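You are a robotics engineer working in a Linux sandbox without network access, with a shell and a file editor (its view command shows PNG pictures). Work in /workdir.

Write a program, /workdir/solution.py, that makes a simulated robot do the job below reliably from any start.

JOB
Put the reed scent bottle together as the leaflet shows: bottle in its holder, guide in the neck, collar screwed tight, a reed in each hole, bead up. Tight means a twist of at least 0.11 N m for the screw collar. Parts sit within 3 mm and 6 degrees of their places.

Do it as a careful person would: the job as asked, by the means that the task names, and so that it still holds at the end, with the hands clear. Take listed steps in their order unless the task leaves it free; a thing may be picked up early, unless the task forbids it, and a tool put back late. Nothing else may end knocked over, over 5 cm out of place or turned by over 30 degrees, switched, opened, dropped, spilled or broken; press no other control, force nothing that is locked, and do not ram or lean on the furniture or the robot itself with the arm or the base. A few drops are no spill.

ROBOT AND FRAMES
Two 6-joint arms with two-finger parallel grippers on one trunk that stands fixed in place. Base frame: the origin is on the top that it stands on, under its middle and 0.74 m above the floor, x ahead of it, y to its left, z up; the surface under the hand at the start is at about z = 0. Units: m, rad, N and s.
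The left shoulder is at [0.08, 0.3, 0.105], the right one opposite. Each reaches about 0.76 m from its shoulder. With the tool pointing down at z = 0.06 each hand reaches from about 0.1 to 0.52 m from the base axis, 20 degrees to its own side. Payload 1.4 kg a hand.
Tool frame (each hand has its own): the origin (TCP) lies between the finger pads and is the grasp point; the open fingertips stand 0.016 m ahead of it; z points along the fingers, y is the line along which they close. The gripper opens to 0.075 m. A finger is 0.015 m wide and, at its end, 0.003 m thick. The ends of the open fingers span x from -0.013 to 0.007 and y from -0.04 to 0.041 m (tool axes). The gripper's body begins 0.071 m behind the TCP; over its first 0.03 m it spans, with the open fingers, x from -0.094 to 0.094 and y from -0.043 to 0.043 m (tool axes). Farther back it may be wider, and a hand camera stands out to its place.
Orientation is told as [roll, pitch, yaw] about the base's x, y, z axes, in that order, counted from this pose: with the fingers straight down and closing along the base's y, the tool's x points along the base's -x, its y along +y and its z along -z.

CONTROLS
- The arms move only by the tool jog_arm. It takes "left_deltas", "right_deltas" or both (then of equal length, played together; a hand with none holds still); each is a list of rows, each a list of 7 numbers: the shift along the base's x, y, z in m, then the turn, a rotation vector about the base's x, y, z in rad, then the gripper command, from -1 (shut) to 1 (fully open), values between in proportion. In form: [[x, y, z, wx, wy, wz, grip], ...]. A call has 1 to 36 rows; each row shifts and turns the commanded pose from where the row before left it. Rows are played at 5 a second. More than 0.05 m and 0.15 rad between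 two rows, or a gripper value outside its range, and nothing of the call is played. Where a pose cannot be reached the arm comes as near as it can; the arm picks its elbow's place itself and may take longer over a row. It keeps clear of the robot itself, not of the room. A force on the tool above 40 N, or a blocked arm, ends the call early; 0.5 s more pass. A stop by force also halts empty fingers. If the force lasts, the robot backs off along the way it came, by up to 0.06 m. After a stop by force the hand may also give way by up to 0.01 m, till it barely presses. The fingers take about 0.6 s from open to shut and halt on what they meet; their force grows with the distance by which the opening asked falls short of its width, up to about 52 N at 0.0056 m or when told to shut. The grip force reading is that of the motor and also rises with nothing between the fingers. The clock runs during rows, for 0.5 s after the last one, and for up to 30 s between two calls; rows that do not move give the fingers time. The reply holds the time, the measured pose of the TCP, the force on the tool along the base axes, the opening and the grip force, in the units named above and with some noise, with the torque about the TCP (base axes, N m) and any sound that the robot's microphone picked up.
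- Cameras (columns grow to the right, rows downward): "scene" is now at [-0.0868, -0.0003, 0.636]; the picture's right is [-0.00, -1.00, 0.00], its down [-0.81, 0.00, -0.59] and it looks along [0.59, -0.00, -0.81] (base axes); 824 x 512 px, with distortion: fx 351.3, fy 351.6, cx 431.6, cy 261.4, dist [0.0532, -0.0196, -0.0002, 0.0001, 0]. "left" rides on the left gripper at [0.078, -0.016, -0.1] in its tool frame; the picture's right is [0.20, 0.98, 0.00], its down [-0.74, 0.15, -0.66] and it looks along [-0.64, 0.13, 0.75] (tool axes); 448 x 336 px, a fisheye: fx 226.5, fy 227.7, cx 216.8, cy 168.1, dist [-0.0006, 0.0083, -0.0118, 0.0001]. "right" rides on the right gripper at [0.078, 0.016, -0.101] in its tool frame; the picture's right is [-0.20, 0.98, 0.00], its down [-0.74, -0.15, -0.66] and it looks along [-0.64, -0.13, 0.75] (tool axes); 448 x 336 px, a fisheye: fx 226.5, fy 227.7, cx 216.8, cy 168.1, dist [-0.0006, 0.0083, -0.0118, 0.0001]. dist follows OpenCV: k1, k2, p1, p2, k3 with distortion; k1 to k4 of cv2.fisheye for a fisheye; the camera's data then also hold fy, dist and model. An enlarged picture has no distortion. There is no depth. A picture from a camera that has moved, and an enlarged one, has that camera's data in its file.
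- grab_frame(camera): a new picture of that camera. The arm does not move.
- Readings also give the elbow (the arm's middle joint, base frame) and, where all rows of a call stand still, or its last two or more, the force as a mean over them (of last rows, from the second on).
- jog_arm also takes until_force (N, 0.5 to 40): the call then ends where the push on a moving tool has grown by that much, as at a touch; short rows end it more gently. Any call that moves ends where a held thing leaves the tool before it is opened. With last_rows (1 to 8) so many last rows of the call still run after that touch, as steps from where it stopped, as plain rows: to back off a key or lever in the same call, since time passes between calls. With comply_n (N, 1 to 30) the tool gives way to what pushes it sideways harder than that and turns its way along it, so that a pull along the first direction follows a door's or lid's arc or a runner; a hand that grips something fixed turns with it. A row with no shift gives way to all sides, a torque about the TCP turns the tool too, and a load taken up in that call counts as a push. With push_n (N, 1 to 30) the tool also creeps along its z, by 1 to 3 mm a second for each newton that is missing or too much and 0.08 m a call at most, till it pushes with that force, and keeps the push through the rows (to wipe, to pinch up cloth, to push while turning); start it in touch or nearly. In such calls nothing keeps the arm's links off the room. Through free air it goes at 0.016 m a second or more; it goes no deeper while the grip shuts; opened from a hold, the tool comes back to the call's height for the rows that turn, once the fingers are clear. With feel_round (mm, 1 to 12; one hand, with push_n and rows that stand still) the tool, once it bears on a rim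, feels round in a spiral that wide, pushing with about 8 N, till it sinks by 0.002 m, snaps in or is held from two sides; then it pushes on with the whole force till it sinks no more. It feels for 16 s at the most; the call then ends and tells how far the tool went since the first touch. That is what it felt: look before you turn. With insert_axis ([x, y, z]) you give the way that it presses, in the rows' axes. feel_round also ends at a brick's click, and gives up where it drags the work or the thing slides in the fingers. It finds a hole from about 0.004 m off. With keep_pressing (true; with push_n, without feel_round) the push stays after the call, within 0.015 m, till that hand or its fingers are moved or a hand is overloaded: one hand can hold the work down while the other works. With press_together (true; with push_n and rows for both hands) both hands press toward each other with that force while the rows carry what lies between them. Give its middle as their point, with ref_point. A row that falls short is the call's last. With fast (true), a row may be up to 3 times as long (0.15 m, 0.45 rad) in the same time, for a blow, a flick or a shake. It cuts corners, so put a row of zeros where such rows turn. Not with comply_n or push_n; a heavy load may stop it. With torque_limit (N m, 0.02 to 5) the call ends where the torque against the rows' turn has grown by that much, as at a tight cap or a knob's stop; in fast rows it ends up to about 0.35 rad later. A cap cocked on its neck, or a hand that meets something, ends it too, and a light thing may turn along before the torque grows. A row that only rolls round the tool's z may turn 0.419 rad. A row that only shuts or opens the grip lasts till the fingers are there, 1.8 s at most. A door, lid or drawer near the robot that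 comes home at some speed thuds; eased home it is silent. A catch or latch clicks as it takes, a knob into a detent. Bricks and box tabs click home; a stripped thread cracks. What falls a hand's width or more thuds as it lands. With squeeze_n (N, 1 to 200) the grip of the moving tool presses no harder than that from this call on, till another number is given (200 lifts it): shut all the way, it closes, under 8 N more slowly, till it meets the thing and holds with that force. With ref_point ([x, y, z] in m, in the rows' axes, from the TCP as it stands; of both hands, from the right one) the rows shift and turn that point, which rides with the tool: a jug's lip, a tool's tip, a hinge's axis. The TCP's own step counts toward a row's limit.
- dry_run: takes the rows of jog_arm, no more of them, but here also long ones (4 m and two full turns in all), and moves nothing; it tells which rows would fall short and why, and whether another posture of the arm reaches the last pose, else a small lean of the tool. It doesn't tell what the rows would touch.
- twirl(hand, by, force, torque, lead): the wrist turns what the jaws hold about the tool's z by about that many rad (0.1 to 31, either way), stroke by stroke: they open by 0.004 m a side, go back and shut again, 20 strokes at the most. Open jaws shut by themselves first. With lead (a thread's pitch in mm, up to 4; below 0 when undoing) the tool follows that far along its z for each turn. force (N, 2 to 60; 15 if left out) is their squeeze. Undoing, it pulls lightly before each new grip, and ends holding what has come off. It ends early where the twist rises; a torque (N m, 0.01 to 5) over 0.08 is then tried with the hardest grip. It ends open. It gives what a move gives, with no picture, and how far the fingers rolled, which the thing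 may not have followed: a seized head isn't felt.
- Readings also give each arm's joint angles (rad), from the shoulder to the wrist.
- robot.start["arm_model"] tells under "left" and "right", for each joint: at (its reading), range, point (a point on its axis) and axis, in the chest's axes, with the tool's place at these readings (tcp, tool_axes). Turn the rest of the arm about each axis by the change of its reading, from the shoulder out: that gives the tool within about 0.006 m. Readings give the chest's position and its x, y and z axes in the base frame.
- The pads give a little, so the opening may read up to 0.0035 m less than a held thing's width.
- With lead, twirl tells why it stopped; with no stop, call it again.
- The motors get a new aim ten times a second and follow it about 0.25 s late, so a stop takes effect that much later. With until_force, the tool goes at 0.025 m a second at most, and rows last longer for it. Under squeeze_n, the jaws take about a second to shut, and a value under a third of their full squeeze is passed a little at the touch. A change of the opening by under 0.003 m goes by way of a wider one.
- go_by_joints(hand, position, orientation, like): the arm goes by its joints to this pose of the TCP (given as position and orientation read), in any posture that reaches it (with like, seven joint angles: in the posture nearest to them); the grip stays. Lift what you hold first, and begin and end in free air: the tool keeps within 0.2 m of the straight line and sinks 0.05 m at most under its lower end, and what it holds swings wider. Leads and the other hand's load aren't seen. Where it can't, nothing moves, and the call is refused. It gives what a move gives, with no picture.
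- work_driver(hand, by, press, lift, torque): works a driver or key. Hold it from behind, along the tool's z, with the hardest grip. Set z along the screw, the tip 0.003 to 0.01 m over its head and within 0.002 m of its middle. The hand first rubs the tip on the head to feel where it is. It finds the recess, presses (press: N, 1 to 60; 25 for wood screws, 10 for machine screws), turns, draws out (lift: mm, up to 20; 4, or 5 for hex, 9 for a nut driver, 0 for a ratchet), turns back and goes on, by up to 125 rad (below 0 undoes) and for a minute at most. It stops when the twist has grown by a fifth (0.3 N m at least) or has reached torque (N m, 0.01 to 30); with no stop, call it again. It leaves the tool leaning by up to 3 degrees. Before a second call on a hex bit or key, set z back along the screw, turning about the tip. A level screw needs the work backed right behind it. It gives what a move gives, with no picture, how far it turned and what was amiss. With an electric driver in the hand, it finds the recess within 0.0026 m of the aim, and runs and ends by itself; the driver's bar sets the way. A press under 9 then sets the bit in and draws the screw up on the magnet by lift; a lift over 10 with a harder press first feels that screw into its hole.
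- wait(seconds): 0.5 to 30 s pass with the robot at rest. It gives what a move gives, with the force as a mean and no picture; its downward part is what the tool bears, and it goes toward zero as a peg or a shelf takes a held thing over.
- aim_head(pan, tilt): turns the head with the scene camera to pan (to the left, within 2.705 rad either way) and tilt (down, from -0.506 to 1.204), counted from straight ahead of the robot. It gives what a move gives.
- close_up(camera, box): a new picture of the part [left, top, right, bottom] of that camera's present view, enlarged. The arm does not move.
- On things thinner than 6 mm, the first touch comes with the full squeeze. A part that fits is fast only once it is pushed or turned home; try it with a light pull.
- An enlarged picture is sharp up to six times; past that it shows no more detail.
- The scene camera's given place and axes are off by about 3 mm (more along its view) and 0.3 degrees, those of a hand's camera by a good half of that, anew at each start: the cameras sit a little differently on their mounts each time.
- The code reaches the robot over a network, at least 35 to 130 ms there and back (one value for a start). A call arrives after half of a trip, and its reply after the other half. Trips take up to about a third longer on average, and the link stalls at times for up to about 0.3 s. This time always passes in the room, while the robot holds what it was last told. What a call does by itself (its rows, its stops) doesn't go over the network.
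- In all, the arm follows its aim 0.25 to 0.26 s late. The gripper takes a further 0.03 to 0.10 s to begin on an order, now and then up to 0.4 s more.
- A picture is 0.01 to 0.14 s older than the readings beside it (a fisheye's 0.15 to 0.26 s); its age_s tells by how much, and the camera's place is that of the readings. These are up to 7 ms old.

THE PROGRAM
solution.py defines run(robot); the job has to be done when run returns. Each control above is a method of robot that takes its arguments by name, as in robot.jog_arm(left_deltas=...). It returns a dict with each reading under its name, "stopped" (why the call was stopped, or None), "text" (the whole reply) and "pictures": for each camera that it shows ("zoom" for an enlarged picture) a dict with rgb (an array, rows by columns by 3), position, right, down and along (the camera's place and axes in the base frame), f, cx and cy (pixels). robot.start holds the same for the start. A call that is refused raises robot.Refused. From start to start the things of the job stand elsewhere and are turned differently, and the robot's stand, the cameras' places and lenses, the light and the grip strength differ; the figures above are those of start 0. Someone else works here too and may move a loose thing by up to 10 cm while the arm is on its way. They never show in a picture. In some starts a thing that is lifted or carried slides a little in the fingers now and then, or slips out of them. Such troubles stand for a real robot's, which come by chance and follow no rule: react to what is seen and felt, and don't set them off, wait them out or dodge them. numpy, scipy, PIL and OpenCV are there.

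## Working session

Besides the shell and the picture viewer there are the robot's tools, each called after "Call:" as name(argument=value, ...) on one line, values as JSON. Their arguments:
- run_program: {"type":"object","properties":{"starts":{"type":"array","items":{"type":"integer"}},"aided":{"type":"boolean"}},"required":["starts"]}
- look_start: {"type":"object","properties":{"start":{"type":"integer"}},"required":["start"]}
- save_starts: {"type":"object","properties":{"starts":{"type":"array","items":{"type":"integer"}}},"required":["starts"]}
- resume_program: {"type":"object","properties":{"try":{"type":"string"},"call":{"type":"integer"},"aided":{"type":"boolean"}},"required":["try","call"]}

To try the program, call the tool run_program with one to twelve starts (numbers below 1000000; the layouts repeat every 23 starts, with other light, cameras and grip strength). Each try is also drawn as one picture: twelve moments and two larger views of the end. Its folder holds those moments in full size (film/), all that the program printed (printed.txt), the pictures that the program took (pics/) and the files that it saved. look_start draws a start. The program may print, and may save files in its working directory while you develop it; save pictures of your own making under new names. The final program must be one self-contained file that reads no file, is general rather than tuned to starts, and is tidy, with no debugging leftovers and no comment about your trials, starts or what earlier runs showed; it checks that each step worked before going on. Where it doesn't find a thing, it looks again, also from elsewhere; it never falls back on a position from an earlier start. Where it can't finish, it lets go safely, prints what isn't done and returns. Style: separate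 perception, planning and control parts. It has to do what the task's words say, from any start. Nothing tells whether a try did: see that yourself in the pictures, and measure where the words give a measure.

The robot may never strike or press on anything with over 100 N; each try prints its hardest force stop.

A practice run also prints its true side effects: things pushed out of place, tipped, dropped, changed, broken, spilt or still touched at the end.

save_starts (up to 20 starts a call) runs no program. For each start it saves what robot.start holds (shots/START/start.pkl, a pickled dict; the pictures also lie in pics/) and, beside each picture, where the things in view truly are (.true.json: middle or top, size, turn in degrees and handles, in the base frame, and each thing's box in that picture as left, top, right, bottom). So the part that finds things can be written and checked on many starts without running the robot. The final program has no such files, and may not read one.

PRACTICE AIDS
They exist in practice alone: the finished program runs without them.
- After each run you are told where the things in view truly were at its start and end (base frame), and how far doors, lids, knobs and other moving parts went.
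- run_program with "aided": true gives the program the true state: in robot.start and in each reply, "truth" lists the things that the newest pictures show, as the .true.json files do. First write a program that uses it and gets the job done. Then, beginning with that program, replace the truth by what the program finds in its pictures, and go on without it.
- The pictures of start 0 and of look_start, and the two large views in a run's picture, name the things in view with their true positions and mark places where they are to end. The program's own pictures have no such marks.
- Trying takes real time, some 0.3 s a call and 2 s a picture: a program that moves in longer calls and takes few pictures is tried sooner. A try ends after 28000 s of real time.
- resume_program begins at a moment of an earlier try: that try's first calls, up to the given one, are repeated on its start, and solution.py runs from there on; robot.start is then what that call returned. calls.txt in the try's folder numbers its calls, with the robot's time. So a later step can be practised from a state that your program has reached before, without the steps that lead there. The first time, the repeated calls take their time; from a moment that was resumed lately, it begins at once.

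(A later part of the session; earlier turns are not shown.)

```bash
cd /workdir; cat src/b_perception.py
```

```text
# =============================================================================
# Perception
# =============================================================================

class View:
    """A picture with its camera; colours are counted from those of the table."""

    def __init__(self, picture, table=None):
        self.rgb = np.asarray(picture['rgb'])
        self.size = np.array(self.rgb.shape[1::-1])
        left, _, right = np.linalg.svd(np.c_[picture['right'], picture['down'], picture['along']])
        self.pose = pose(picture['position'], left @ right)
        self.focal = np.array([picture['f'], picture.get('fy', picture['f'])])
        self.centre = np.array([picture['cx'], picture['cy']]) - 0.5
        self.dist = np.array(picture.get('dist', np.zeros(5)), float)
        self.fisheye = picture.get('model') == 'fisheye'
        self.hidden = np.zeros(self.rgb.shape[:2], np.uint8)
        self._gradients = {}

        self.smooth = (cv2.GaussianBlur(self.rgb.astype(np.float32), (0, 0), 0.6) + 6) / 255
        red, green, blue = np.log(self.smooth).transpose(2, 0, 1)
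        colours = np.dstack([np.log(255 * self.smooth.mean(2)), red - green, green - blue])
        self.table = self._table_colour(colours) if table is None else table
        colours -= self.table
        colours[..., 1:] = cv2.GaussianBlur(colours[..., 1:], (0, 0), 0.7)
        self.channels = np.dstack([colours, np.clip(colours[..., 1:], 0.0, 0.13).sum(2)])

    @staticmethod
    def _table_colour(colours):
        flat = colours[::3, ::3].reshape(-1, 3)
        flat = flat[flat[:, 0] > np.percentile(flat[:, 0], 20)]
        return np.median(flat[flat[:, 1] < np.percentile(flat[:, 1], 5) + 0.08], axis=0)

    @property
    def eye(self):
        return self.pose[:3, 3]

    def project(self, points):
        local, k = apply(inv(self.pose), points), self.dist
        across = np.linalg.norm(local[..., :2], axis=-1, keepdims=True) + 1e-12
        if self.fisheye:
            r = np.arctan2(across, local[..., 2:])
            r = r * np.polyval([k[3], k[2], k[1], k[0], 1], r * r)
        else:
            r = across / np.maximum(local[..., 2:], 1e-3)
            r = r * np.polyval([k[1], k[0], 1], np.minimum(r * r, 2.5))
        return local[..., :2] / across * r * self.focal + self.centre

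    def rays(self, pixels):
        matrix = np.array([[self.focal[0], 0, self.centre[0]], [0, self.focal[1], self.centre[1]], [0, 0, 1]])
        undistort = cv2.fisheye.undistortPoints if self.fisheye else cv2.undistortPoints
        flat = undistort(np.asarray(pixels, float).reshape(-1, 1, 2), matrix, self.dist).reshape(-1, 2)
        return unit(np.c_[flat, np.ones(len(flat))] @ self.pose[:3, :3].T)

    def at_height(self, pixels, z):
        rays = self.rays(pixels)
        return self.eye + rays * (z - self.eye[2]) / np.minimum(rays[:, 2:], -1e-3)

    def slopes(self, points):
        """Pixels moved per metre along each base axis, as an n x 2 x 3 array."""
        return np.stack([self.project(points + 1e-5 * axis) - self.project(points) for axis in (X, Y, Z)], -1) / 1e-5

    def scale(self, point):
        return np.sqrt(np.prod(np.linalg.svd(self.slopes(point), compute_uv=False)))

    def sample(self, pixels, raw=False):
        grid = np.float32(pixels).reshape(len(pixels), -1, 2)
        values = cv2.remap(self.smooth if raw else self.channels, grid[..., 0], grid[..., 1], cv2.INTER_CUBIC,
                           borderMode=cv2.BORDER_REPLICATE)
        return values.reshape(*pixels.shape[:-1], -1)

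    def gradient(self, contrast, cell):
        """The slopes along columns and rows of a mix of the channels, shrunk to cells of some pixels."""
        if (contrast, cell) not in self._gradients:
            columns, rows = self.size // cell
            mix = self.channels[:rows * cell, :columns * cell] @ np.float32(contrast)
            mix = cv2.GaussianBlur(cv2.resize(mix, (columns, rows), interpolation=cv2.INTER_AREA), (0, 0), 0.8)
            self._gradients[contrast, cell] = np.array(np.gradient(mix)[::-1])
        return self._gradients[contrast, cell]

    def hide(self, parts):
        """Marks where the picture shows the robot, given as convex groups of balls."""
        ways = np.array([[np.cos(angle), np.sin(angle)] for angle in np.arange(10) * np.pi / 5])
        for balls in parts:
            sights = balls[:, :3] - self.eye
            balls = balls[sights @ self.pose[:3, 2] > np.maximum(balls[:, 3], 0.3 * np.linalg.norm(sights, axis=1))]
            if len(balls):
                sights = unit(balls[:, :3] - self.eye)
                right = unit(np.cross(self.pose[:3, 1], sights))
                around = np.einsum('wa,abk->bwk', ways, np.array([right, np.cross(sights, right)]))
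                outline = self.project(balls[:, None, :3] + (balls[:, None, 3:] + 0.0005) * around).reshape(-1, 2)
                cv2.fillConvexPoly(self.hidden, cv2.convexHull(np.int32(outline.clip(-9000, 9000))), 1)
        return self

    def shows(self, points, others=()):
        """Which points lie in the picture, hidden neither by the robot nor by other things."""
        pixels = self.project(points)
        shown = np.all((pixels > 3) & (pixels < self.size - 4), axis=1)
        shown[shown] = self.hidden[tuple(np.int32(pixels[shown].round()).T[::-1])] == 0
        ways = unit(self.eye - points)
        for other in others:
            size = np.hypot(other.shape.reach, other.shape.height / 2)
            along = ((other.middle - points) * ways).sum(1)
            near = shown & (np.linalg.norm(points + along[:, None] * ways - other.middle, axis=1) < size)
            depths = np.maximum(along[near, None] + np.arange(-size, size, 0.002), 0.003)
            shown[near] = other.distance(points[near, None] + depths[..., None] * ways[near, None]).min(1) > 0.0007
        return shown


class Camera:
    """Takes views with one camera; correction turns its given pose into the true one."""

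    def __init__(self, robot, name):
        self.robot, self.name = robot, name
        self.lens = View(robot.start['pictures'][name])
        self.correction = np.eye(4)

    def _view(self, picture, table):
        view = View(picture, table)
        view.pose = self.correction @ view.pose
        return view

    def wide(self):
        self.lens = self._view(self.robot.grab_frame(camera=self.name)['pictures'][self.name], None)
        return self.lens

    def close_up(self, points, margin):
        """An enlarged view of some points and a margin round them."""
        pixels = self.lens.project(points)
        margin = margin * self.lens.scale(points.mean(0))
        low, high = np.maximum(pixels.min(0) - margin, 0), np.minimum(pixels.max(0) + margin, self.lens.size)
        if np.any(high - low < 8):
            raise Trouble(f'the {self.name} camera does not face what it should show')
        reply = self.robot.close_up(camera=self.name, box=[int(value) for value in (*low, *high)])
        return self._view(reply['pictures']['zoom'], self.lens.table)


@dataclass
class Edges:
    """Points on edges, in their thing's frame, with the way along and out of each."""
    points: np.ndarray
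    along: np.ndarray
    outward: np.ndarray
    contrast: np.ndarray

    def __getitem__(self, keep):
        return Edges(self.points[keep], self.along[keep], self.outward[keep], self.contrast[keep])

    @staticmethod
    def of(points, along, outward, contrast):
        return Edges(points, *(np.broadcast_to(part, (len(points), np.shape(part)[-1]))
                               for part in (along, outward, contrast)))

    @staticmethod
    def joined(parts):
        return Edges(*(np.vstack(column) for column in zip(*(vars(part).values() for part in parts))))

    def moved(self, matrix):
        turn = matrix[:3, :3].T
        return Edges(apply(matrix, self.points), self.along @ turn, self.outward @ turn, self.contrast)


def ring_edges(ring, step):
    if ring.half_x == ring.half_y == 0:
        angles = np.linspace(0, 2 * np.pi, max(12, int(2 * np.pi * ring.radius / step)), endpoint=False)
        outward = np.array([heading(angle) for angle in angles])
        points = ring.radius * outward
    else:
        sides = [(normal, normal * (depth + ring.radius) + np.cross(Z, normal) * offset)
                 for normal, depth, half in ((X, ring.half_x, ring.half_y), (-X, ring.half_x, ring.half_y),
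                                             (Y, ring.half_y, ring.half_x), (-Y, ring.half_y, ring.half_x))
                 for offset in np.arange(step / 2 - half, half, step)]
        outward, points = np.array(sides).transpose(1, 0, 2)
    return Edges.of(points + [*ring.centre, ring.z], np.cross(Z, outward), outward, ring.contrast)


def side_edges(prism, contrast, eye, step):
    """The two upright lines along which a prism's side turns away from the eye."""
    lines = []
    for turn in (1, -1):
        corners = np.array([[i * prism.half_x, j * prism.half_y, 0] for i in (1, -1) for j in (1, -1)])
        ways = (eye - corners) * [1, 1, 0]
        offsets = np.arccos(np.clip(prism.radius / np.linalg.norm(ways, axis=1), 0, 1))
        normals = np.array([heading(azimuth(way) + turn * offset) for way, offset in zip(ways, offsets)])
        k = np.argmax((corners * normals).sum(1))
        heights = np.arange(prism.bottom + min(step, 0.002), prism.top - 0.001, step)
        lines.append(Edges.of(corners[k] + prism.radius * normals[k] + heights[:, None] * Z, Z, normals[k], contrast))
    return lines


def shape_edges(shape, eye):
    """The edges of a shape that show from a point given in its frame."""
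    step = np.clip(shape.reach / 12, 0.0016, 0.012)
    depths = np.geomspace(0.0004, 2 * shape.reach + shape.height, 36)

    def is_free(points, both_ways):
        steps = np.r_[-depths, 0, depths] if both_ways else depths
        return shape.distance(points[:, None] + steps[:, None] * unit(eye - points)[:, None]).min(1) > 0

    found = []
    for prism, contrast in zip(shape.prisms, shape.outlines):
        if contrast is None:
            continue
        rims = [ring_edges(Ring(prism.radius, z, contrast, 'all', prism.half_x, prism.half_y), step)
                for z in (prism.bottom, prism.top)]
        edges = Edges.joined(rims + side_edges(prism, contrast, eye, step))
        across = unit(np.cross(edges.along, eye - edges.points))
        ahead, behind = (is_free(edges.points + sign * 0.00025 * across, True) for sign in (1, -1))
        edges.outward = np.where(ahead[:, None], across, -across)
        found.append(edges[ahead != behind])
    for ring in shape.rings:
        edges = ring_edges(ring, step)
        way = unit(eye - edges.points)
        facing = (edges.outward * way).sum(1)
        keep = {'all': facing < 2, 'near': facing > 0.15, 'far': facing < -0.05}[ring.side] & (way[:, 2] > 0.2)
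        keep &= facing < way[:, 2] if ring.sunken else is_free(edges.points + 0.0003 * (edges.outward + Z), False)
        found.append(edges[keep])
    return Edges.joined(found)


def edges_in_view(view, things, others=()):
    """The edges of some things that a view should show, in the base frame."""
    parts = []
    for thing in things:
        edges = shape_edges(thing.shape, apply(inv(thing.pose), view.eye)).moved(thing.pose)
        hiding = [other for other in (*things, *others) if other is not thing]
        parts.append(edges[view.shows(edges.points, hiding)])
    return Edges.joined(parts)


def inward_normals(view, edges):
    slopes = view.slopes(edges.points)
    normals = unit(np.einsum('nij,nj->ni', slopes, edges.along))[:, ::-1] * [1, -1]
    return normals * -np.sign(np.einsum('nij,nj,ni->n', slopes, edges.outward, normals))[:, None]


def best_shift(view, edges, covariance):
    """The shift in the picture, likely under a 2 x 2 covariance, at which the edges match best.

    Gives it with its score and with the size in pixels of the cells that were searched.
    """
    stride = max(1, len(edges.points) // 130)
    edges = edges[::stride]
    pixels, normals = view.project(edges.points), inward_normals(view, edges)
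    cell = int(np.clip(np.ptp(pixels, axis=0).max() / 70, 1, 4))
    span = int(min(3.3 * np.sqrt(np.linalg.eigvalsh(covariance).max()) / cell, 70)) + 2
    slopes = {}
    score = np.zeros((2 * span + 1, 2 * span + 1), np.float32)
    for (u, v), normal, contrast in zip(np.int32((pixels + 0.5) // cell), np.float32(normals), map(tuple, edges.contrast)):
        if contrast not in slopes:
            slopes[contrast] = np.pad(view.gradient(contrast, cell), ((0, 0), (span, span + 1), (span, span + 1)))
        if 0 <= u <= view.size[0] // cell and 0 <= v <= view.size[1] // cell:
            gu, gv = slopes[contrast][:, v:v + 2 * span + 1, u:u + 2 * span + 1]
            across, along = normal[0] * gu + normal[1] * gv, normal[1] * gu - normal[0] * gv
            score += np.clip(across - 0.7 * np.abs(along), 0, 0.06)
    score /= 0.06 * len(pixels)
    shifts = cell * np.dstack(np.meshgrid(*[np.arange(-span, span + 1)] * 2))
    score -= 0.008 * ((shifts @ np.linalg.inv(covariance + cell ** 2 * np.eye(2))) * shifts).sum(2)
    return shifts.reshape(-1, 2)[score.argmax()], score.max(), cell


def nearest_edges(view, edges, width, raw=False):
    """For each edge point: its inward normal, and the offset and strength of the step found along it.

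    A raw step is any change of the pixel values; it tells less about the thing, but places the edge without bias.
    """
    pixels, normals = view.project(edges.points), inward_normals(view, edges)
    offsets = np.arange(-width - 2, width + 2.01, 0.5)
    sideways = np.array([-1.0, 0, 1])[:, None] * (normals[:, ::-1] * [1, -1])[:, None, None]
    profile = view.sample(pixels[:, None, None] + offsets[:, None, None] * normals[:, None, None] + sideways, raw).mean(2)
    steps, offsets = profile[:, 5:] - profile[:, :-5], offsets[:-5] + 1.25
    steps = 1.5 * np.linalg.norm(steps, axis=2) if raw else np.einsum('ntc,nc->nt', steps, edges.contrast)
    inner = steps[:, 1:-1]
    peaks = np.where((inner >= steps[:, :-2]) & (inner >= steps[:, 2:]), np.maximum(inner, 0), 0)
    k = np.argmax(np.sqrt(peaks) * np.exp(-0.5 * (offsets[1:-1] / width) ** 2), axis=1)
    rows = np.arange(len(k))
    before, peak, after = steps[rows, k], steps[rows, k + 1], steps[rows, k + 2]
    fine = np.clip(0.5 * (before - after) / np.minimum(before - 2 * peak + after, -1e-9), -1, 1)
    return normals, offsets[k + 1] + 0.5 * fine, peaks[rows, k]


@dataclass
class Fit:
    """How things have to be moved, as a twist about a centre, to match the pictures."""
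    twist: np.ndarray
    centre: np.ndarray
    covariance: np.ndarray
    found: int          # edge points that matched
    quality: float      # their share of those that should show

    def moved(self, matrix):
        return twisted(matrix, self.twist, self.centre)


FEWEST_EDGES = 12
FAINTEST_EDGE = 0.035
NO_FIT = Fit(np.zeros(6), np.zeros(3), np.eye(6), 0, 0.0)
< truncated lines 298-314 >
...tolerance)


def fit_edges(views, edges_of, centre, prior, search=True):
    """Moves a rigid set of edges onto those of the pictures.

    edges_of(view, step) gives the edges that show after a rigid step.
    """
    twist, cell = np.zeros(6), 1
    step_of = lambda: twisted(np.eye(4), twist, centre)
    if search:
        rows, shifts = [], []
        for view in views:
            edges = edges_of(view, step_of())
            if len(edges.points) < FEWEST_EDGES:
                return NO_FIT
            rows.append(twist_slopes(view, edges.points, centre).mean(0))
            shift, _, cell = best_shift(view, edges, rows[-1] @ prior @ rows[-1].T)
            shifts.append(shift)
        rows, shifts = np.vstack(rows), np.concatenate(shifts)
        twist = prior @ rows.T @ np.linalg.solve(rows @ prior @ rows.T + 0.25 * np.eye(len(rows)), shifts)

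    firmness = np.linalg.inv(prior)
    for stage, width in enumerate((2.5 * cell + 1, 2.5 * cell + 1, 1.5 * cell + 1, cell + 1.5, 2.5, 2.0, 2.0)):
        if stage in (0, 2, 4):
            shown = [edges_of(view, step_of()).moved(inv(step_of())) for view in views]
            if min(len(edges.points) for edges in shown) < FEWEST_EDGES:
                return NO_FIT
        rows, offsets, found, noise = [], [], [], []
        for view, edges in zip(views, shown):
            edges = edges.moved(step_of())
            normals, offset, strength = nearest_edges(view, edges, width, raw=stage > 3)
            rows.append(np.einsum('ni,nij->nj', normals, twist_slopes(view, edges.points, centre + twist[:3])))
            offsets.append(offset)
            found.append(strength > FAINTEST_EDGE)
            noise.append(np.full(len(offset), edge_noise(view, centre)))
        rows, offsets, found, noise = map(np.concatenate, (rows, offsets, found, noise))
        change, tolerance = np.zeros(6), np.maximum(2 * noise, 0.35 * width)
        for _ in range(6):
            misses = offsets - rows @ change
            weights = found / (1 + (misses / tolerance) ** 2) ** 2 / (2.5 * noise) ** 2
            information = rows.T @ (weights[:, None] * rows)
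            change = np.linalg.solve(information + firmness, rows.T @ (weights * offsets) - firmness @ twist)
        twist = twist + change
    found = np.concatenate([matches(view, edges.moved(step_of())) for view, edges in zip(views, shown)])
    return Fit(twist, centre, np.linalg.inv(information + firmness), found.sum(), found.mean())


def fit_things(views, things, prior, others=(), search=True):
    """Fits things that are fixed to each other; the twist is about the first one's middle."""
    def edges_of(view, step):
        return edges_in_view(view, [Thing(thing.shape, step @ thing.pose) for thing in things], others)
    return fit_edges(views, edges_of, things[0].middle, prior, search)


def fit_any_yaw(view, thing, prior, others=()):
    """Fits a thing of unknown yaw. Gives it as found, and the fit."""
    slopes = twist_slopes(view, thing.middle[None], thing.middle)[0]
    period, tries = 2 * np.pi if lies(thing.pose) else thing.shape.period, []
    for yaw in np.linspace(0, period, max(1, int(period / 0.13)), endpoint=False):
        turned = thing.turned(yaw)
        edges = edges_in_view(view, [turned], others)
        if len(edges.points) >= FEWEST_EDGES:
            tries.append((best_shift(view, edges, slopes @ prior @ slopes.T)[1], yaw, turned))
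    fits = [(turned, fit_things([view], [turned], prior, others)) for _, _, turned in sorted(tries)[-2:]]
    turned, fit = max(fits, key=lambda pair: pair[1].found, default=(thing, NO_FIT))
    return Thing(thing.shape, fit.moved(turned.pose)), fit


def likeness(view, colour):
    """How much each pixel has a colour, from 0 to 1."""
    return np.exp(-0.5 * np.square((view.channels[..., :3] - colour) / [0.35, 0.06, 0.07]).sum(2))


def table_maps(view, images, leaflet, height, cell):
    """A grid over the table at a height, and what some images show there; zero where that is hidden."""
    grid = np.dstack([*np.meshgrid(np.arange(-0.08, 0.66, cell), np.arange(-0.62, 0.62, cell), indexing='ij')])
    grid = np.dstack([grid, np.full(grid.shape[:2], height)])
    pixels = np.float32(view.project(grid))
    blocked = view.hidden.copy()
    if leaflet is not None:
        cv2.fillConvexPoly(blocked, cv2.convexHull(np.int32(view.project(leaflet.hull))), 1)
    return grid, *(cv2.remap(np.float32(image * (blocked == 0)), pixels[..., 0], pixels[..., 1], cv2.INTER_LINEAR)
                   for image in images)


def candidates(view, shape, height, leaflet, count=4):
    """Places where a blob of a thing's colour and size stands out from the table, the likeliest first."""
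    cell = 0.003
    grid, like, coloured = table_maps(
        view, [likeness(view, shape.colour), np.abs(view.channels[..., 1]) > 0.1], leaflet, 0.7 * height, cell)
    size = max(shape.reach, shape.height / 2) / cell
    inner, outer = (cv2.GaussianBlur(like, (0, 0), factor * size) for factor in (0.5, 1.3))
    score = (inner - outer) * (1.15 - cv2.GaussianBlur(coloured, (0, 0), 1.3 * size))
    places = []
    for _ in range(count):
        i, j = np.unravel_index(score.argmax(), score.shape)
        if score[i, j] < 0.015:
            break
        places.append(grid[i, j] * [1, 1, 0])
        cv2.circle(score, (int(j), int(i)), int(1.5 * size), 0, -1)
    return places


def sightings(view, shape, on_side, leaflet, others):
    """Where a view may show a thing that stands or lies on the table, the best match first."""
    found = []
    for place in candidates(view, shape, 2 * on_table(shape, np.zeros(3), on_side).middle[2], leaflet):
        thing, fit = fit_any_yaw(view, on_table(shape, place, on_side), spread(0.3 * shape.reach, 0.0005, 0.003, 0.1), others)
        whole = len(shape_edges(shape, apply(inv(thing.pose), view.eye)).points)
        if fit.quality > 0.15 and all(other.distance(thing.middle) > 0.005 for other in others):
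            found.append((fit.found / whole, thing))
            if found[-1][0] > 0.6:
                break
    return [thing for share, thing in sorted(found, key=lambda pair: -pair[0]) if share > 0.12]


def finger_edges(opening):
    """Straight stretches of the fingers' outline as their own camera sees it, in the tool's frame."""
    stretches = (((0.0063, 0.0028, 0.0135), (0.0073, 0.0051, -0.004), Y, 9),
                 ((0.0073, 0.0065, -0.012), (0.0083, 0.0127, -0.030), Y, 7),
                 ((-0.0140, 0, 0.004), (-0.0252, 0, -0.012), -Y, 9),
                 ((0.0055, 0.0005, 0.016), (0.0055, 0.0015, 0.016), Z, 2))
    parts = []
    for mirror, (start, end, outward, count) in itertools.product(([1, 1, 1], [1, -1, 1]), stretches):
        points = (np.linspace(start, end, count) + opening / 2 * Y) * mirror
        parts.append(Edges.of(points, unit(points[-1] - points[0]), outward * mirror, DARKER))
    return Edges.joined(parts)


def find_leaflet(view):
    """The leaning board whose foot and lower sides stand out best from the table, or None."""
    half = LEAFLET.prisms[0].half_y
    foot = np.linspace(-half, half, 24)[:, None] * Y
    sides = [sign * half * Y + np.linspace(0.01, 0.11, 6)[:, None] * Z for sign in (1, -1)]
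    inward = np.vstack([np.tile(way, (count, 1)) for way, count in ((Z, 24), (-Y, 6), (Y, 6))])
    outline = np.vstack([foot, *sides])
    places = np.array([[x, y, 0] for x in np.arange(0.25, 0.68, 0.006) for y in np.arange(-0.45, 0.45, 0.012)])
    best = 0.4, None
    for yaw in np.arange(-0.6, 0.61, 0.04):
        turn = rot(yaw * Z) @ rot(LEAFLET_LEAN * Y)
        inside, outside = (view.sample(view.project(places[:, None] + (outline + depth * inward) @ turn.T))
                           for depth in (0.008, -0.014))
        score = np.mean((inside[..., 1] > 0.2) & (inside[..., 0] > 0.1) & (outside[..., 1] < 0.13), axis=1)
        if score.max() > best[0]:
            best = score.max(), Thing(LEAFLET, pose(places[score.argmax()], turn))
    return best[1]


def reeds_in_rack(view, rack):
    """The reeds that stick in the rack, each leaning as its bead shows."""
    reeds = []
    for number in range(REED_COUNT):
        socket = rack.pose @ pose([(number - (REED_COUNT - 1) / 2) * REED_PITCH, 0, RACK_FLOOR])
        pivot, sag = apply(socket, 0.025 * Z), 0.06 * np.cross(Z, rack.axis)
        reed = Thing(REED, twisted(socket, np.r_[0, 0, 0, sag], pivot))

        def edges_of(view, step):
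            return edges_in_view(view, [reed.moved(step)], [rack])

        fit = fit_edges([view], edges_of, pivot, spread(0.0008, 0.001, 0.022, 0.022))
        if fit.quality > 0.45:
            reeds.append(Thing(REED, fit.moved(reed.pose)))
    return reeds


STEM = REED.prisms[0]
STEM_STEP = 0.00015


def stem_samples(view, points, reeds=(), earlier=None):
    """The brightness at a grid of points, and where it can be used to find a stem.

    That is not on the robot, on other reeds or on what was dark in an earlier view from the same place.
    """
    pixels, sights = view.project(points), unit(points - view.eye)
    brightness = view.sample(pixels)[..., 0]
    usable = cv2.remap(view.hidden, *np.float32(pixels).transpose(2, 0, 1), cv2.INTER_NEAREST, borderValue=1) == 0
    for reed in reeds:
        axis, offset = reed.axis, view.eye - reed.position
        across = unit(np.cross(sights, axis))
        along = np.cross(sights, across)
        heights = along @ offset / (along @ axis)
        radii = np.where(heights > STEM.top, REED.reach, STEM.radius) + 0.0015
        usable &= (np.abs(across @ offset) > radii) | (np.abs(heights - REED_LENGTH / 2) > REED_LENGTH / 2 + 0.003)
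    if earlier is not None:
        before, known = stem_samples(earlier, points)
        usable &= ~known | (before > np.percentile(brightness, 5) + 0.35)
    return brightness, usable


def stem_line(view, points, across, covariance, reeds, earlier):
    """How far the two ends of a row of points lie beside a dark stem, given the covariance of that.

    Also tells for each point whether an edge of the stem could show there, and whether one did.
    """
    span = int((3.5 * np.sqrt(covariance.diagonal().max()) + 0.001) / STEM_STEP)
    inner, outer = int((STEM.radius - 0.0007) / STEM_STEP), int((STEM.radius + 0.0008) / STEM_STEP)
    offsets = STEM_STEP * np.arange(-span - outer, span + outer + 1)
    brightness, usable = stem_samples(view, points[:, None] + offsets[:, None] * across[:, None], reeds, earlier)
    brightness = cv2.blur(brightness, (5, 1))
    columns = outer + np.arange(2 * span + 1)
    free = np.array([usable[:, columns + side * outer] & usable[:, columns + side * inner] for side in (1, -1)])
    steps = np.array([brightness[:, columns + side * outer] - brightness[:, columns + side * inner] for side in (1, -1)])
    response = np.where(free, np.tanh(np.maximum(steps, 0) / 0.6), 0.15).mean(0)

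    ends = np.dstack(np.meshgrid(*[np.arange(-span, span + 1, 1 + span // 60)] * 2)).reshape(-1, 2)
    rows, share = np.arange(len(points)), np.linspace(0, 1, len(points))
    lines = span + np.int32(np.round(ends @ [1 - share, share]))
    odds = (ends @ np.linalg.inv(covariance / STEM_STEP ** 2 + np.eye(2)) * ends).sum(1)
    best = np.argmax(response[rows, lines].mean(1) - 0.006 * odds)
    free, steps = free[:, rows, lines[best]], steps[:, rows, lines[best]]
    return STEM_STEP * ends[best], free.any(0), (free & (steps > 0.2)).any(0) & ~(free & (steps < -0.1)).any(0)


def stem_end(view, reed, reeds):
    """How far along its axis from where it is thought to end a reed's tip shows, or None."""
    axis = reed.axis
    across = unit(np.cross(axis, view.eye - reed.position))
    heights = np.arange(-0.016, 0.016, 0.0003)
    rim = reed.position + STEM.radius * np.cross(across, axis)
    brightness, usable = stem_samples(
        view, rim + heights[:, None, None] * axis + np.array([0, -0.0035, 0.0035])[:, None] * across, reeds)
    dark = np.tanh(np.maximum(brightness[:, 1:].min(1) - brightness[:, 0], 0) / 0.4)
    k = np.argmax(np.cumsum(0.5 * np.median(dark[-15:]) - dark))
    if 10 < k < len(dark) - 10 and usable[k - 8:k + 9, 0].all() and dark[k + 3:k + 9].mean() > dark[k - 8:k - 2].mean() + 0.4:
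        return heights[k]
    return None


def fit_stem(views, reed, prior, others, earlier=(None, None), pivot=BEAD_MIDDLE, tip_shows=False):
    """Fits a reed by its dark stem; the twist is about a height on it, and the quality that of the worst view."""
    centre, twist, covariance = apply(reed.pose, pivot * Z), np.zeros(6), prior
    reeds = [other for other in others if other.shape is REED]
    solids = [other for other in others if other.shape is not REED]
    counts, shares = [], []

    def take_in(rows, misses, information):
        nonlocal twist, covariance
        covariance = np.linalg.inv(np.linalg.inv(covariance) + rows.T @ information @ rows)
        twist = twist + covariance @ rows.T @ information @ misses

    for view, before in zip(views, earlier):
        points = apply(twisted(reed.pose, twist, centre), np.arange(0.003, STEM.top - 0.005, 0.0015)[:, None] * Z)
        shown = np.flatnonzero(view.shows(points, solids))
        if len(shown) < FEWEST_EDGES:
            return NO_FIT
        points = points[shown[0]:shown[-1] + 1]
        across = unit(np.cross(points[-1] - points[0], view.eye - points))
        rows = np.c_[across, np.cross(points - centre, across)][[0, -1]]
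        offsets, free, found = stem_line(view, points, across, rows @ covariance @ rows.T, reeds, before)
        weights = np.linspace([1, 0], [0, 1], len(points))[found]
        take_in(rows, offsets, weights.T @ weights / 0.0008 ** 2)
        counts.append(found.sum())
        shares.append(found.sum() / max(free.sum(), FEWEST_EDGES))
    for view in views if tip_shows else ():
        seen = Thing(REED, twisted(reed.pose, twist, centre))
        end = stem_end(view, seen, reeds)
        if end is not None:
            way = np.cross(unit(view.eye - seen.position), unit(np.cross(seen.axis, view.eye - seen.position)))
            take_in(np.r_[way, np.cross(seen.position - centre, way)][None], [end * way @ seen.axis],
                    np.eye(1) / 0.0005 ** 2)
    return Fit(twist, centre, covariance, min(counts), min(shares))


def fit_bead(view, reed, prior, others):
    """Fits a reed by its bead and the stem just under it; the twist is about the bead."""
    def edges_of(view, step):
        edges = edges_in_view(view, [reed.moved(step)], others)
        return edges[apply(inv(step @ reed.pose), edges.points)[:, 2] > 0.1]
    return fit_edges([view], edges_of, apply(reed.pose, BEAD_MIDDLE * Z), prior)


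def stands_proud(view, reed):
    """Whether a reed's dark stem shows where its bead should be."""
    points = apply(reed.pose, np.linspace((0.11, 0.149), (0.14, 0.158), 12).T[..., None] * Z)
    stem, bead = view.sample(view.project(points))[..., 0]
    return view.shows(points[1]).all() and np.mean(bead < np.percentile(stem, 25) + 0.4) > 0.35
```

```bash
cd /workdir; cat dev/build.py dev/trailer.py dev/m1.py dev/lib.py dev/t33.py dev/mont.py dev/par.sh
```

```text
import glob,sys,re
src=''.join(open(f).read() for f in sorted(glob.glob('/workdir/src/[a-z]_*.py')))
if sys.argv[1]!='final':
    src+='\n\n'+open(sys.argv[1]).read()+open('/workdir/dev/trailer.py').read()
else:
    src=''.join(l for l in src.splitlines(True) if not l.strip().startswith('dbg('))
open('/workdir/solution.py','w').write(src)
compile(src,'solution.py','exec'); print(len(src.split('\n')),'lines')


# ---- development only ----
import pickle, time, sys, traceback, os
np.set_printoptions(precision=1, suppress=True, linewidth=200)
_S = dict(n=0, calls=0, clock=0.0, truth={}, job=None)
class _Robot:
    def __init__(s, r): s.r = r; s.start = r.start; s.Refused = r.Refused
    def __getattr__(s, name):
        f = getattr(s.r, name)
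        def g(**k):
            _S['calls'] += 1
            t = time.time(); r = f(**k); _S['wall'] = _S.get('wall', 0) + time.time() - t
            _S['clock'] = r.get('clock', _S['clock']); _S['last'] = r
            if 'truth' in r: _S['truth'] = r['truth']
            snd = [l for l in r.get('text', '').split('\n') if 'sound' in l.lower() or 'hear' in l.lower()]
            if r.get('stopped') or snd: _log(name, 'STOPPED', r.get('stopped'), snd)
            return r
        return g
def _log(*a):
    with open('log.txt', 'a') as f: print('[%d %.0fs]' % (_S['calls'], _S['clock']), *a, file=f)
import builtins
def print(*a, **k):
    builtins.print(*a, **k)
    if 'file' not in k: _log(*a)
    if str(a[0]).startswith('Trouble'): _truth()
def dbg(*a):
    print(*a) if str(a[0]).startswith('Trouble') else _log(*a)
def _truth():
    T = _S['truth']; T = T.get('things', []) if isinstance(T, dict) else T
    _log('   truth', *['%s %s %s %s;' % (t['name'].split()[-1], t['centre'], t.get('yaw'), t.get('tilt', '')) for t in T])
def _overlay(v, edges, scale=1.0):
    im = np.ascontiguousarray((255 * (v.rgb[..., ::-1] / 255.) ** .8).astype(np.uint8))
    if scale != 1: im = cv2.resize(im, None, fx=scale, fy=scale, interpolation=cv2.INTER_CUBIC)
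    if len(edges.points):
        for p, ok in zip(v.project(edges.points), matches(v, edges)):
            cv2.circle(im, tuple(np.int32(((p + .5) * scale - .5) * 16)), 16, (0, 255, 0) if ok else (0, 0, 255), -1, cv2.LINE_AA, 4)
    return im
_fit_things = fit_things
def fit_things(views, things, prior, others=(), search=True):
    fit = _fit_things(views, things, prior, others, search)
    caller = sys._getframe(1).f_code.co_name
    if caller in ('<listcomp>', 'fit_any_yaw') and not np.all(views[0].dist == 0): return fit
    if caller == 'guide_in' and fit.quality > .85:
        _log('  guide q %.2f' % fit.quality, fit.twist * 1000); return fit
    _S['n'] += 1; os.makedirs('dbg', exist_ok=True); name = 'dbg/%03d_%s_%s' % (_S['n'], things[0].shape.name, caller.strip('<>'))
    moved = [Thing(t.shape, fit.moved(t.pose)) for t in things]
    for k, v in enumerate(views): cv2.imwrite(name + '_%d.jpg' % k, _overlay(v, edges_in_view(v, moved, others), 1.0 if v.size[0] > 500 else 1.3))
    light = [dict(rgb=v.rgb, pose=v.pose, focal=v.focal, centre=v.centre, dist=v.dist, fisheye=v.fisheye, table=v.table, hidden=np.packbits(v.hidden)) for v in views]
    pickle.dump((light, [(t.shape.name, t.pose) for t in things], prior, [(t.shape.name, t.pose) for t in others]), open(name + '.pkl', 'wb'))
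    _log('  fit', name[4:], 'q %.2f n %d' % (fit.quality, fit.found), fit.twist * 1000, 'sd', np.sqrt(np.diag(fit.covariance)) * 1000)
    return fit
_line_up = Hand.line_up
def _line_up2(self, tool, point, tolerance, hover=0.0, **k):
    def m():
        T = self.model.tool(self.dipped(self.joints, point, apply(tool, point)[2]) if hover else self.joints); return twist_between(T, tool, apply(T, point)) * 1000
    c = _S['calls']; m0 = m(); r = _line_up(self, tool, point, tolerance, hover, **k)
    _log('  line_up', _S['calls'] - c, 'calls', m0, '->', m()); return r
Hand.line_up = _line_up2
_drive = Hand._drive
def _drive2(self, postures, touching=False, rest=2):
    q0 = self.joints; _drive(self, postures, touching, rest)
    with open('moves.txt', 'a') as f: print(_S['calls'], self.side, int(touching), len(postures), 'want', (postures[-1] - q0) * 1000, 'miss', (postures[-1] - self.joints) * 1000, 'bias', self.bias * 1000, 'fr', self.friction * 1000, 'F', _S['last'][self.side + '_ft_force'], file=f)
Hand._drive = _drive2
def _trace(cls, name):
    f = getattr(cls, name)
    def g(self, *a, **k):
        _log(name, *[getattr(getattr(x, 'shape', None), 'name', getattr(x, 'side', '')) for x in a]); return f(self, *a, **k)
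    setattr(cls, name, g)
for _n in TRACED: _trace(Job, _n)
_grip = Hand.grip
def _grip2(self, force): _grip(self, force); _log('  grip width %.1f force %s' % (self.opening * 1000, _S['last'][self.side + '_gripper_force']))
Hand.grip = _grip2
def _holders(job): return [job.observer, job.observer.head, *job.hands] + [h.camera for h in job.hands]
def checkpoint(job, name):
    robot = job.observer.robot; job.troubles = None
    for o in _holders(job): o.robot = None
    class P(pickle.Pickler):
        def persistent_id(s, o):
            if isinstance(o, type) and globals().get(o.__name__) is o and o.__module__ == __name__: return o.__name__
            if isinstance(o, (Shape, Part)):
                for k, v in globals().items():
                    if v is o: return k
    P(open('state_%s.pkl' % name, 'wb')).dump(job)
    for o in _holders(job): o.robot = robot
    job.troubles = Trouble, robot.Refused
    _log('CHECKPOINT', name)
def restore(path, robot):
    class U(pickle.Unpickler):
        def persistent_load(s, k): return globals()[k]
    job = U(open(path, 'rb')).load()
    for o in _holders(job): o.robot = robot
    job.troubles = Trouble, robot.Refused
    return job
_prepare = Job.prepare_reeds
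def _prepare2(self): _prepare(self); checkpoint(self, 'tight')
Job.prepare_reeds = _prepare2
_recover = Job.recover
def _recover2(self):
    _S['rec'] = _S.get('rec', 0) + 1
    if _S['rec'] < 4: checkpoint(self, 'rec%d' % _S['rec'])
    _recover(self)
Job.recover = _recover2
_report = Job.report
def _report2(self):
    if GUIDE in self.world.things: self.observer.from_head(self.world[GUIDE].hull, .1)
    _truth(); _report(self)
Job.report = _report2
_run = run
def run(robot):
    t0 = time.time(); robot = _Robot(robot)
    try: MAIN(robot)
    except Exception: traceback.print_exc(file=sys.stdout)
    _log('end; wall %.0f s, of it in calls %.0f s' % (time.time() - t0, _S.get('wall', 0)))
def _light(v): return dict(rgb=v.rgb, pose=v.pose, focal=v.focal, centre=v.centre, dist=v.dist, fisheye=v.fisheye, table=v.table, hidden=np.packbits(v.hidden))
_fit_stem = fit_stem
def fit_stem(views, reed, prior, others, earlier=(None, None), pivot=BEAD_MIDDLE, tip_shows=False):
    fit = _fit_stem(views, reed, prior, others, earlier, pivot, tip_shows)
    _S['n'] += 1; os.makedirs('dbg', exist_ok=True); name = 'dbg/%03d_stem_%s' % (_S['n'], sys._getframe(1).f_code.co_name)
    moved = Thing(REED, fit.moved(reed.pose))
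    for k, v in enumerate(views): cv2.imwrite(name + '_%d.jpg' % k, _overlay(v, edges_in_view(v, [moved], others)[::2], 1.0 if v.size[0] > 500 else 1.3))
    pickle.dump(([_light(v) for v in views], [(reed.shape.name, reed.pose)], prior, [(t.shape.name, t.pose) for t in others]), open(name + '.pkl', 'wb'))
    _log('  stem', name[4:], 'q %.2f n %d' % (fit.quality, fit.found), fit.twist * 1000, 'sd', np.sqrt(np.diag(fit.covariance)) * 1000, 'tip', (moved.position - reed.position) * 1000)
    return fit
TRACED=['first_survey','calibrate','pick','put','set_down','park','tighten','recover','take_reed','bring_reed','settle_reed']
def MAIN(robot): _run(robot)
import glob, sys, pickle, json, time
import numpy as np
np.set_printoptions(precision=2,suppress=True,linewidth=200)
sys.path.insert(0,'/workdir/dev')
from mont import mont
open('/workdir/dev/sol.py','w').write(''.join(open(f).read() for f in sorted(glob.glob('/workdir/src/[a-z]_*.py'))))
from sol import *
import sol
sol.dbg=lambda *a:None
NAMES={'bottle holder':HOLDER,'diffuser bottle':BOTTLE,'reed guide':GUIDE,'screw collar':COLLAR,'reed rack':RACK}
STARTS=list(range(27))+[28,29,31]
def truth_of(i):
    th={}
    for j in (i,i%23,i%23+23):
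      for c in ('scene','left','right'):
        try:
            for x in json.load(open(f'/workdir/shots/{j}/pics/000_{c}.true.json'))['things']: th.setdefault(x['name'],x)
        except FileNotFoundError: pass
    return th
def true_thing(t): return Thing(NAMES[t['name']],upright(np.array(t['centre'])*[1,1,0],np.radians(t['yaw']+(36 if t['name']=='reed guide' else 0))))
def overlay(v,edges=None,scale=1,im=None,gamma=.7):
    if im is None: im=cv2.resize(np.ascontiguousarray((255*(v.rgb[...,::-1]/255.)**gamma).astype(np.uint8)),None,fx=scale,fy=scale,interpolation=cv2.INTER_CUBIC)
    if edges is not None and len(edges.points):
        n,o,s=nearest_edges(v,edges,2.0,True)
        for p,oo,ss in zip(v.project(edges.points),o,s):
            cv2.circle(im,tuple(np.int32(((p+.5)*scale-.5)*16)),13,(0,255,0) if ss>.035 and abs(oo)<.7 else (0,0,255),-1,cv2.LINE_AA,4)
    return im
SH={s.name:s for s in (HOLDER,BOTTLE,GUIDE,COLLAR,RACK,REED,LEAFLET)}
def view_of(d):
    P=d['pose']; pic=dict(rgb=d['rgb'],position=P[:3,3],right=P[:3,0],down=P[:3,1],along=P[:3,2],f=d['focal'][0],fy=d['focal'][1],cx=d['centre'][0]+.5,cy=d['centre'][1]+.5,dist=d.get('dist',np.zeros(5)),model='fisheye' if d.get('fisheye') else None)
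    v=View(pic,d.get('table'))
    if 'hidden' in d: v.hidden=np.unpackbits(d['hidden'])[:v.hidden.size].reshape(v.hidden.shape)
    return v
def load_fit(f):
    vs,th,prior,others=pickle.load(open(f,'rb'))
    return [view_of(d) for d in vs],[Thing(SH[n],T) for n,T in th],prior,[Thing(SH[n],T) for n,T in others]
def load_pic(f):
    j=json.load(open(f[:-4]+'.json')); j['rgb']=cv2.imread(f)[...,::-1]; return j
def restore(path,robot=None):
    class U(pickle.Unpickler):
        def persistent_load(s,k): return getattr(sol,k)
    job=U(open(path,'rb')).load()
    for o in [job.observer,job.observer.head,*job.hands]+[h.camera for h in job.hands]: o.robot=robot
    job.troubles=(Trouble,)
    return job
from lib import *
import types
S0=pickle.load(open('/workdir/shots/0/start.pkl','rb'))
def true_world(i):
    th=truth_of(i); W=World()
    for n,sh in NAMES.items():
        if n in th: W.things[sh]=true_thing(th[n])
    W.things.setdefault(HOLDER,Thing(HOLDER,upright([.3,-.18,0])))
    if 'leaflet' in th:
        L=th['leaflet']; yaw=np.radians(L['yaw']+90)
        W.things[LEAFLET]=Thing(LEAFLET,pose(np.array(L['centre'])*[1,1,0]-.089*heading(yaw),rot(yaw*Z)@rot(LEAFLET_LEAN*Y)))
    else: W.things[LEAFLET]=find_leaflet(View(pickle.load(open(f'/workdir/shots/{i}/start.pkl','rb'))['pictures']['scene'])) or Thing(LEAFLET,pose([.6,0,0],rot(.52*Y)))
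    if th['reed rack']['tilt']>45: W.things[RACK]=on_table(RACK,np.array(th['reed rack']['centre'])*[1,1,0],True).turned(np.radians(89))
    R=W[RACK]
    for k in range(5):
        s=R.pose@pose([(k-2)*REED_PITCH,0,RACK_FLOOR]); W.reeds.append(Thing(REED,twisted(s,np.r_[0,0,0,.06*np.cross(Z,R.axis)],apply(s,.025*Z))))
    return W
def fake_job(i):
    robot=types.SimpleNamespace(start=S0,Refused=KeyboardInterrupt); job=Job(robot); W=true_world(i)
    job.world.things,job.world.reeds=W.things,W.reeds; job.moves=0; job.log=[]
    for h in job.hands:
        h.joints=h.parked()
        def follow(way,*a,h=h,**k): h.joints=way[-1]; job.moves+=len(way)
        h.follow=follow; h.regain_aim=lambda:None; h.open_to=lambda o,h=h:setattr(h,'opening',o); h.close_up=lambda *a:None
        h.line_up=lambda *a,**k:False; h.grip=lambda f:None
    O=job.observer
    O.look_at=lambda hand,thing,*a:thing; O.measure_load=lambda *a,**k:None; O.look_at_holder=lambda h:job.world[HOLDER]
    O.look_at_reed=lambda *a:None; O.begin_watch=lambda w:None; O.measure_reed=lambda *a:None
    O.look_at_hole=lambda w,n,e:(job.world.reed_in(n),False)
    def hip(shape,height):
        t=job.world.things.get(shape); return 0.0 if t is not None and not job.world.is_on_table(shape) else np.inf
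    O.height_in_place=hip
    def survey(*shapes):
        for s in shapes:
            t=job.world[s]
            job.world.things[s]=t.moved(pose((on_table(s,0*Z,lies(t.pose)).middle[2]-t.middle[2])*Z))
    job.survey=survey
    def take_hold(hand,thing): hand.opening=PART_OF[thing.shape].width; hand.load=between_pads(thing.moved(inv(hand.tool)))
    job.take_hold=take_hold
    def put(hand,part,yaw):
        seat=Thing(part.shape,job.world[HOLDER].pose@pose(part.seat*Z)); T=held_frame(seat,yaw)@grip_of(hand.load)
        job.travel(hand,hand.model.joints_for(shifted(T,(part.clear+.018)*Z))); hand.glide(T); job.let_go(hand,hand.held)
    job.put=put
    def enter_hole(hand,plan,e): hand.glide(tool_holding(hand.load,[*job.world.hole(plan.hole)[:2],.125],plan.yaw))
    job.enter_hole=enter_hole
    sol.dbg=lambda *a:job.log.append(a)
    return job
if __name__=='__main__':
  for i in map(int,sys.argv[1:]):
    job=fake_job(i); t=time.time(); out=[]
    try:
        for p in PARTS:
            if p.shape in job.world.things: job.fit_part(p)
            else: job.world.things[p.shape]=Thing(p.shape,job.world[HOLDER].pose@pose(p.seat*Z)); job.world.assembled.append(p.shape)
        job.world.things[COLLAR]=job.world[COLLAR].moved(pose(-.006*Z))
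        while len(job.world.placed)<5: job.place_reed()
        job.clear_hands()
    except Exception as e: out.append('FAIL %r %s'%(e,[f.lineno for f in __import__('traceback').extract_tb(e.__traceback__)]))
    print(i,'%.0fs'%(time.time()-t),job.moves,' '.join('%s%s%.2f%s'%(a[0][0],a[1][0],a[2],'*'*(a[0]!='reed' and a[5] is not None)) if a[0] in('bottle','guide','collar','reed') else a[3][6:9] if a[0]=='  hole' else a[0][16:20] if a[0].startswith('  appr') else '' for a in job.log),*out,flush=True)
import sys, cv2, numpy as np
def mont(files,out,cols=2,scale=1.0):
    ims=[cv2.imread(f) if isinstance(f,str) else f for f in files]
    ims=[cv2.resize(i,None,fx=scale,fy=scale,interpolation=cv2.INTER_AREA if scale<1 else cv2.INTER_CUBIC) for i in ims]
    h=max(i.shape[0] for i in ims); w=max(i.shape[1] for i in ims)
    rows=(len(ims)+cols-1)//cols
    M=np.zeros((rows*h,cols*w,3),np.uint8)
    for k,i in enumerate(ims):
        M[k//cols*h:k//cols*h+i.shape[0],k%cols*w:k%cols*w+i.shape[1]]=i
    cv2.imwrite(out,M)
if __name__=='__main__':
    mont(sys.argv[4:],sys.argv[1],int(sys.argv[2]),float(sys.argv[3]))
#!/bin/bash
# par.sh script args... : splits the args over two processes
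s=$1; shift; a=(); b=(); k=0
for x in "$@"; do if (( k++ % 2 )); then b+=($x); else a+=($x); fi; done
export OMP_NUM_THREADS=1 OPENBLAS_NUM_THREADS=1
python3 $s "${a[@]}" > /tmp/a.txt 2>&1 & sleep 2; python3 $s "${b[@]}" > /tmp/b.txt 2>&1; wait; sort -s -n -k1,1 /tmp/a.txt /tmp/b.txt
```

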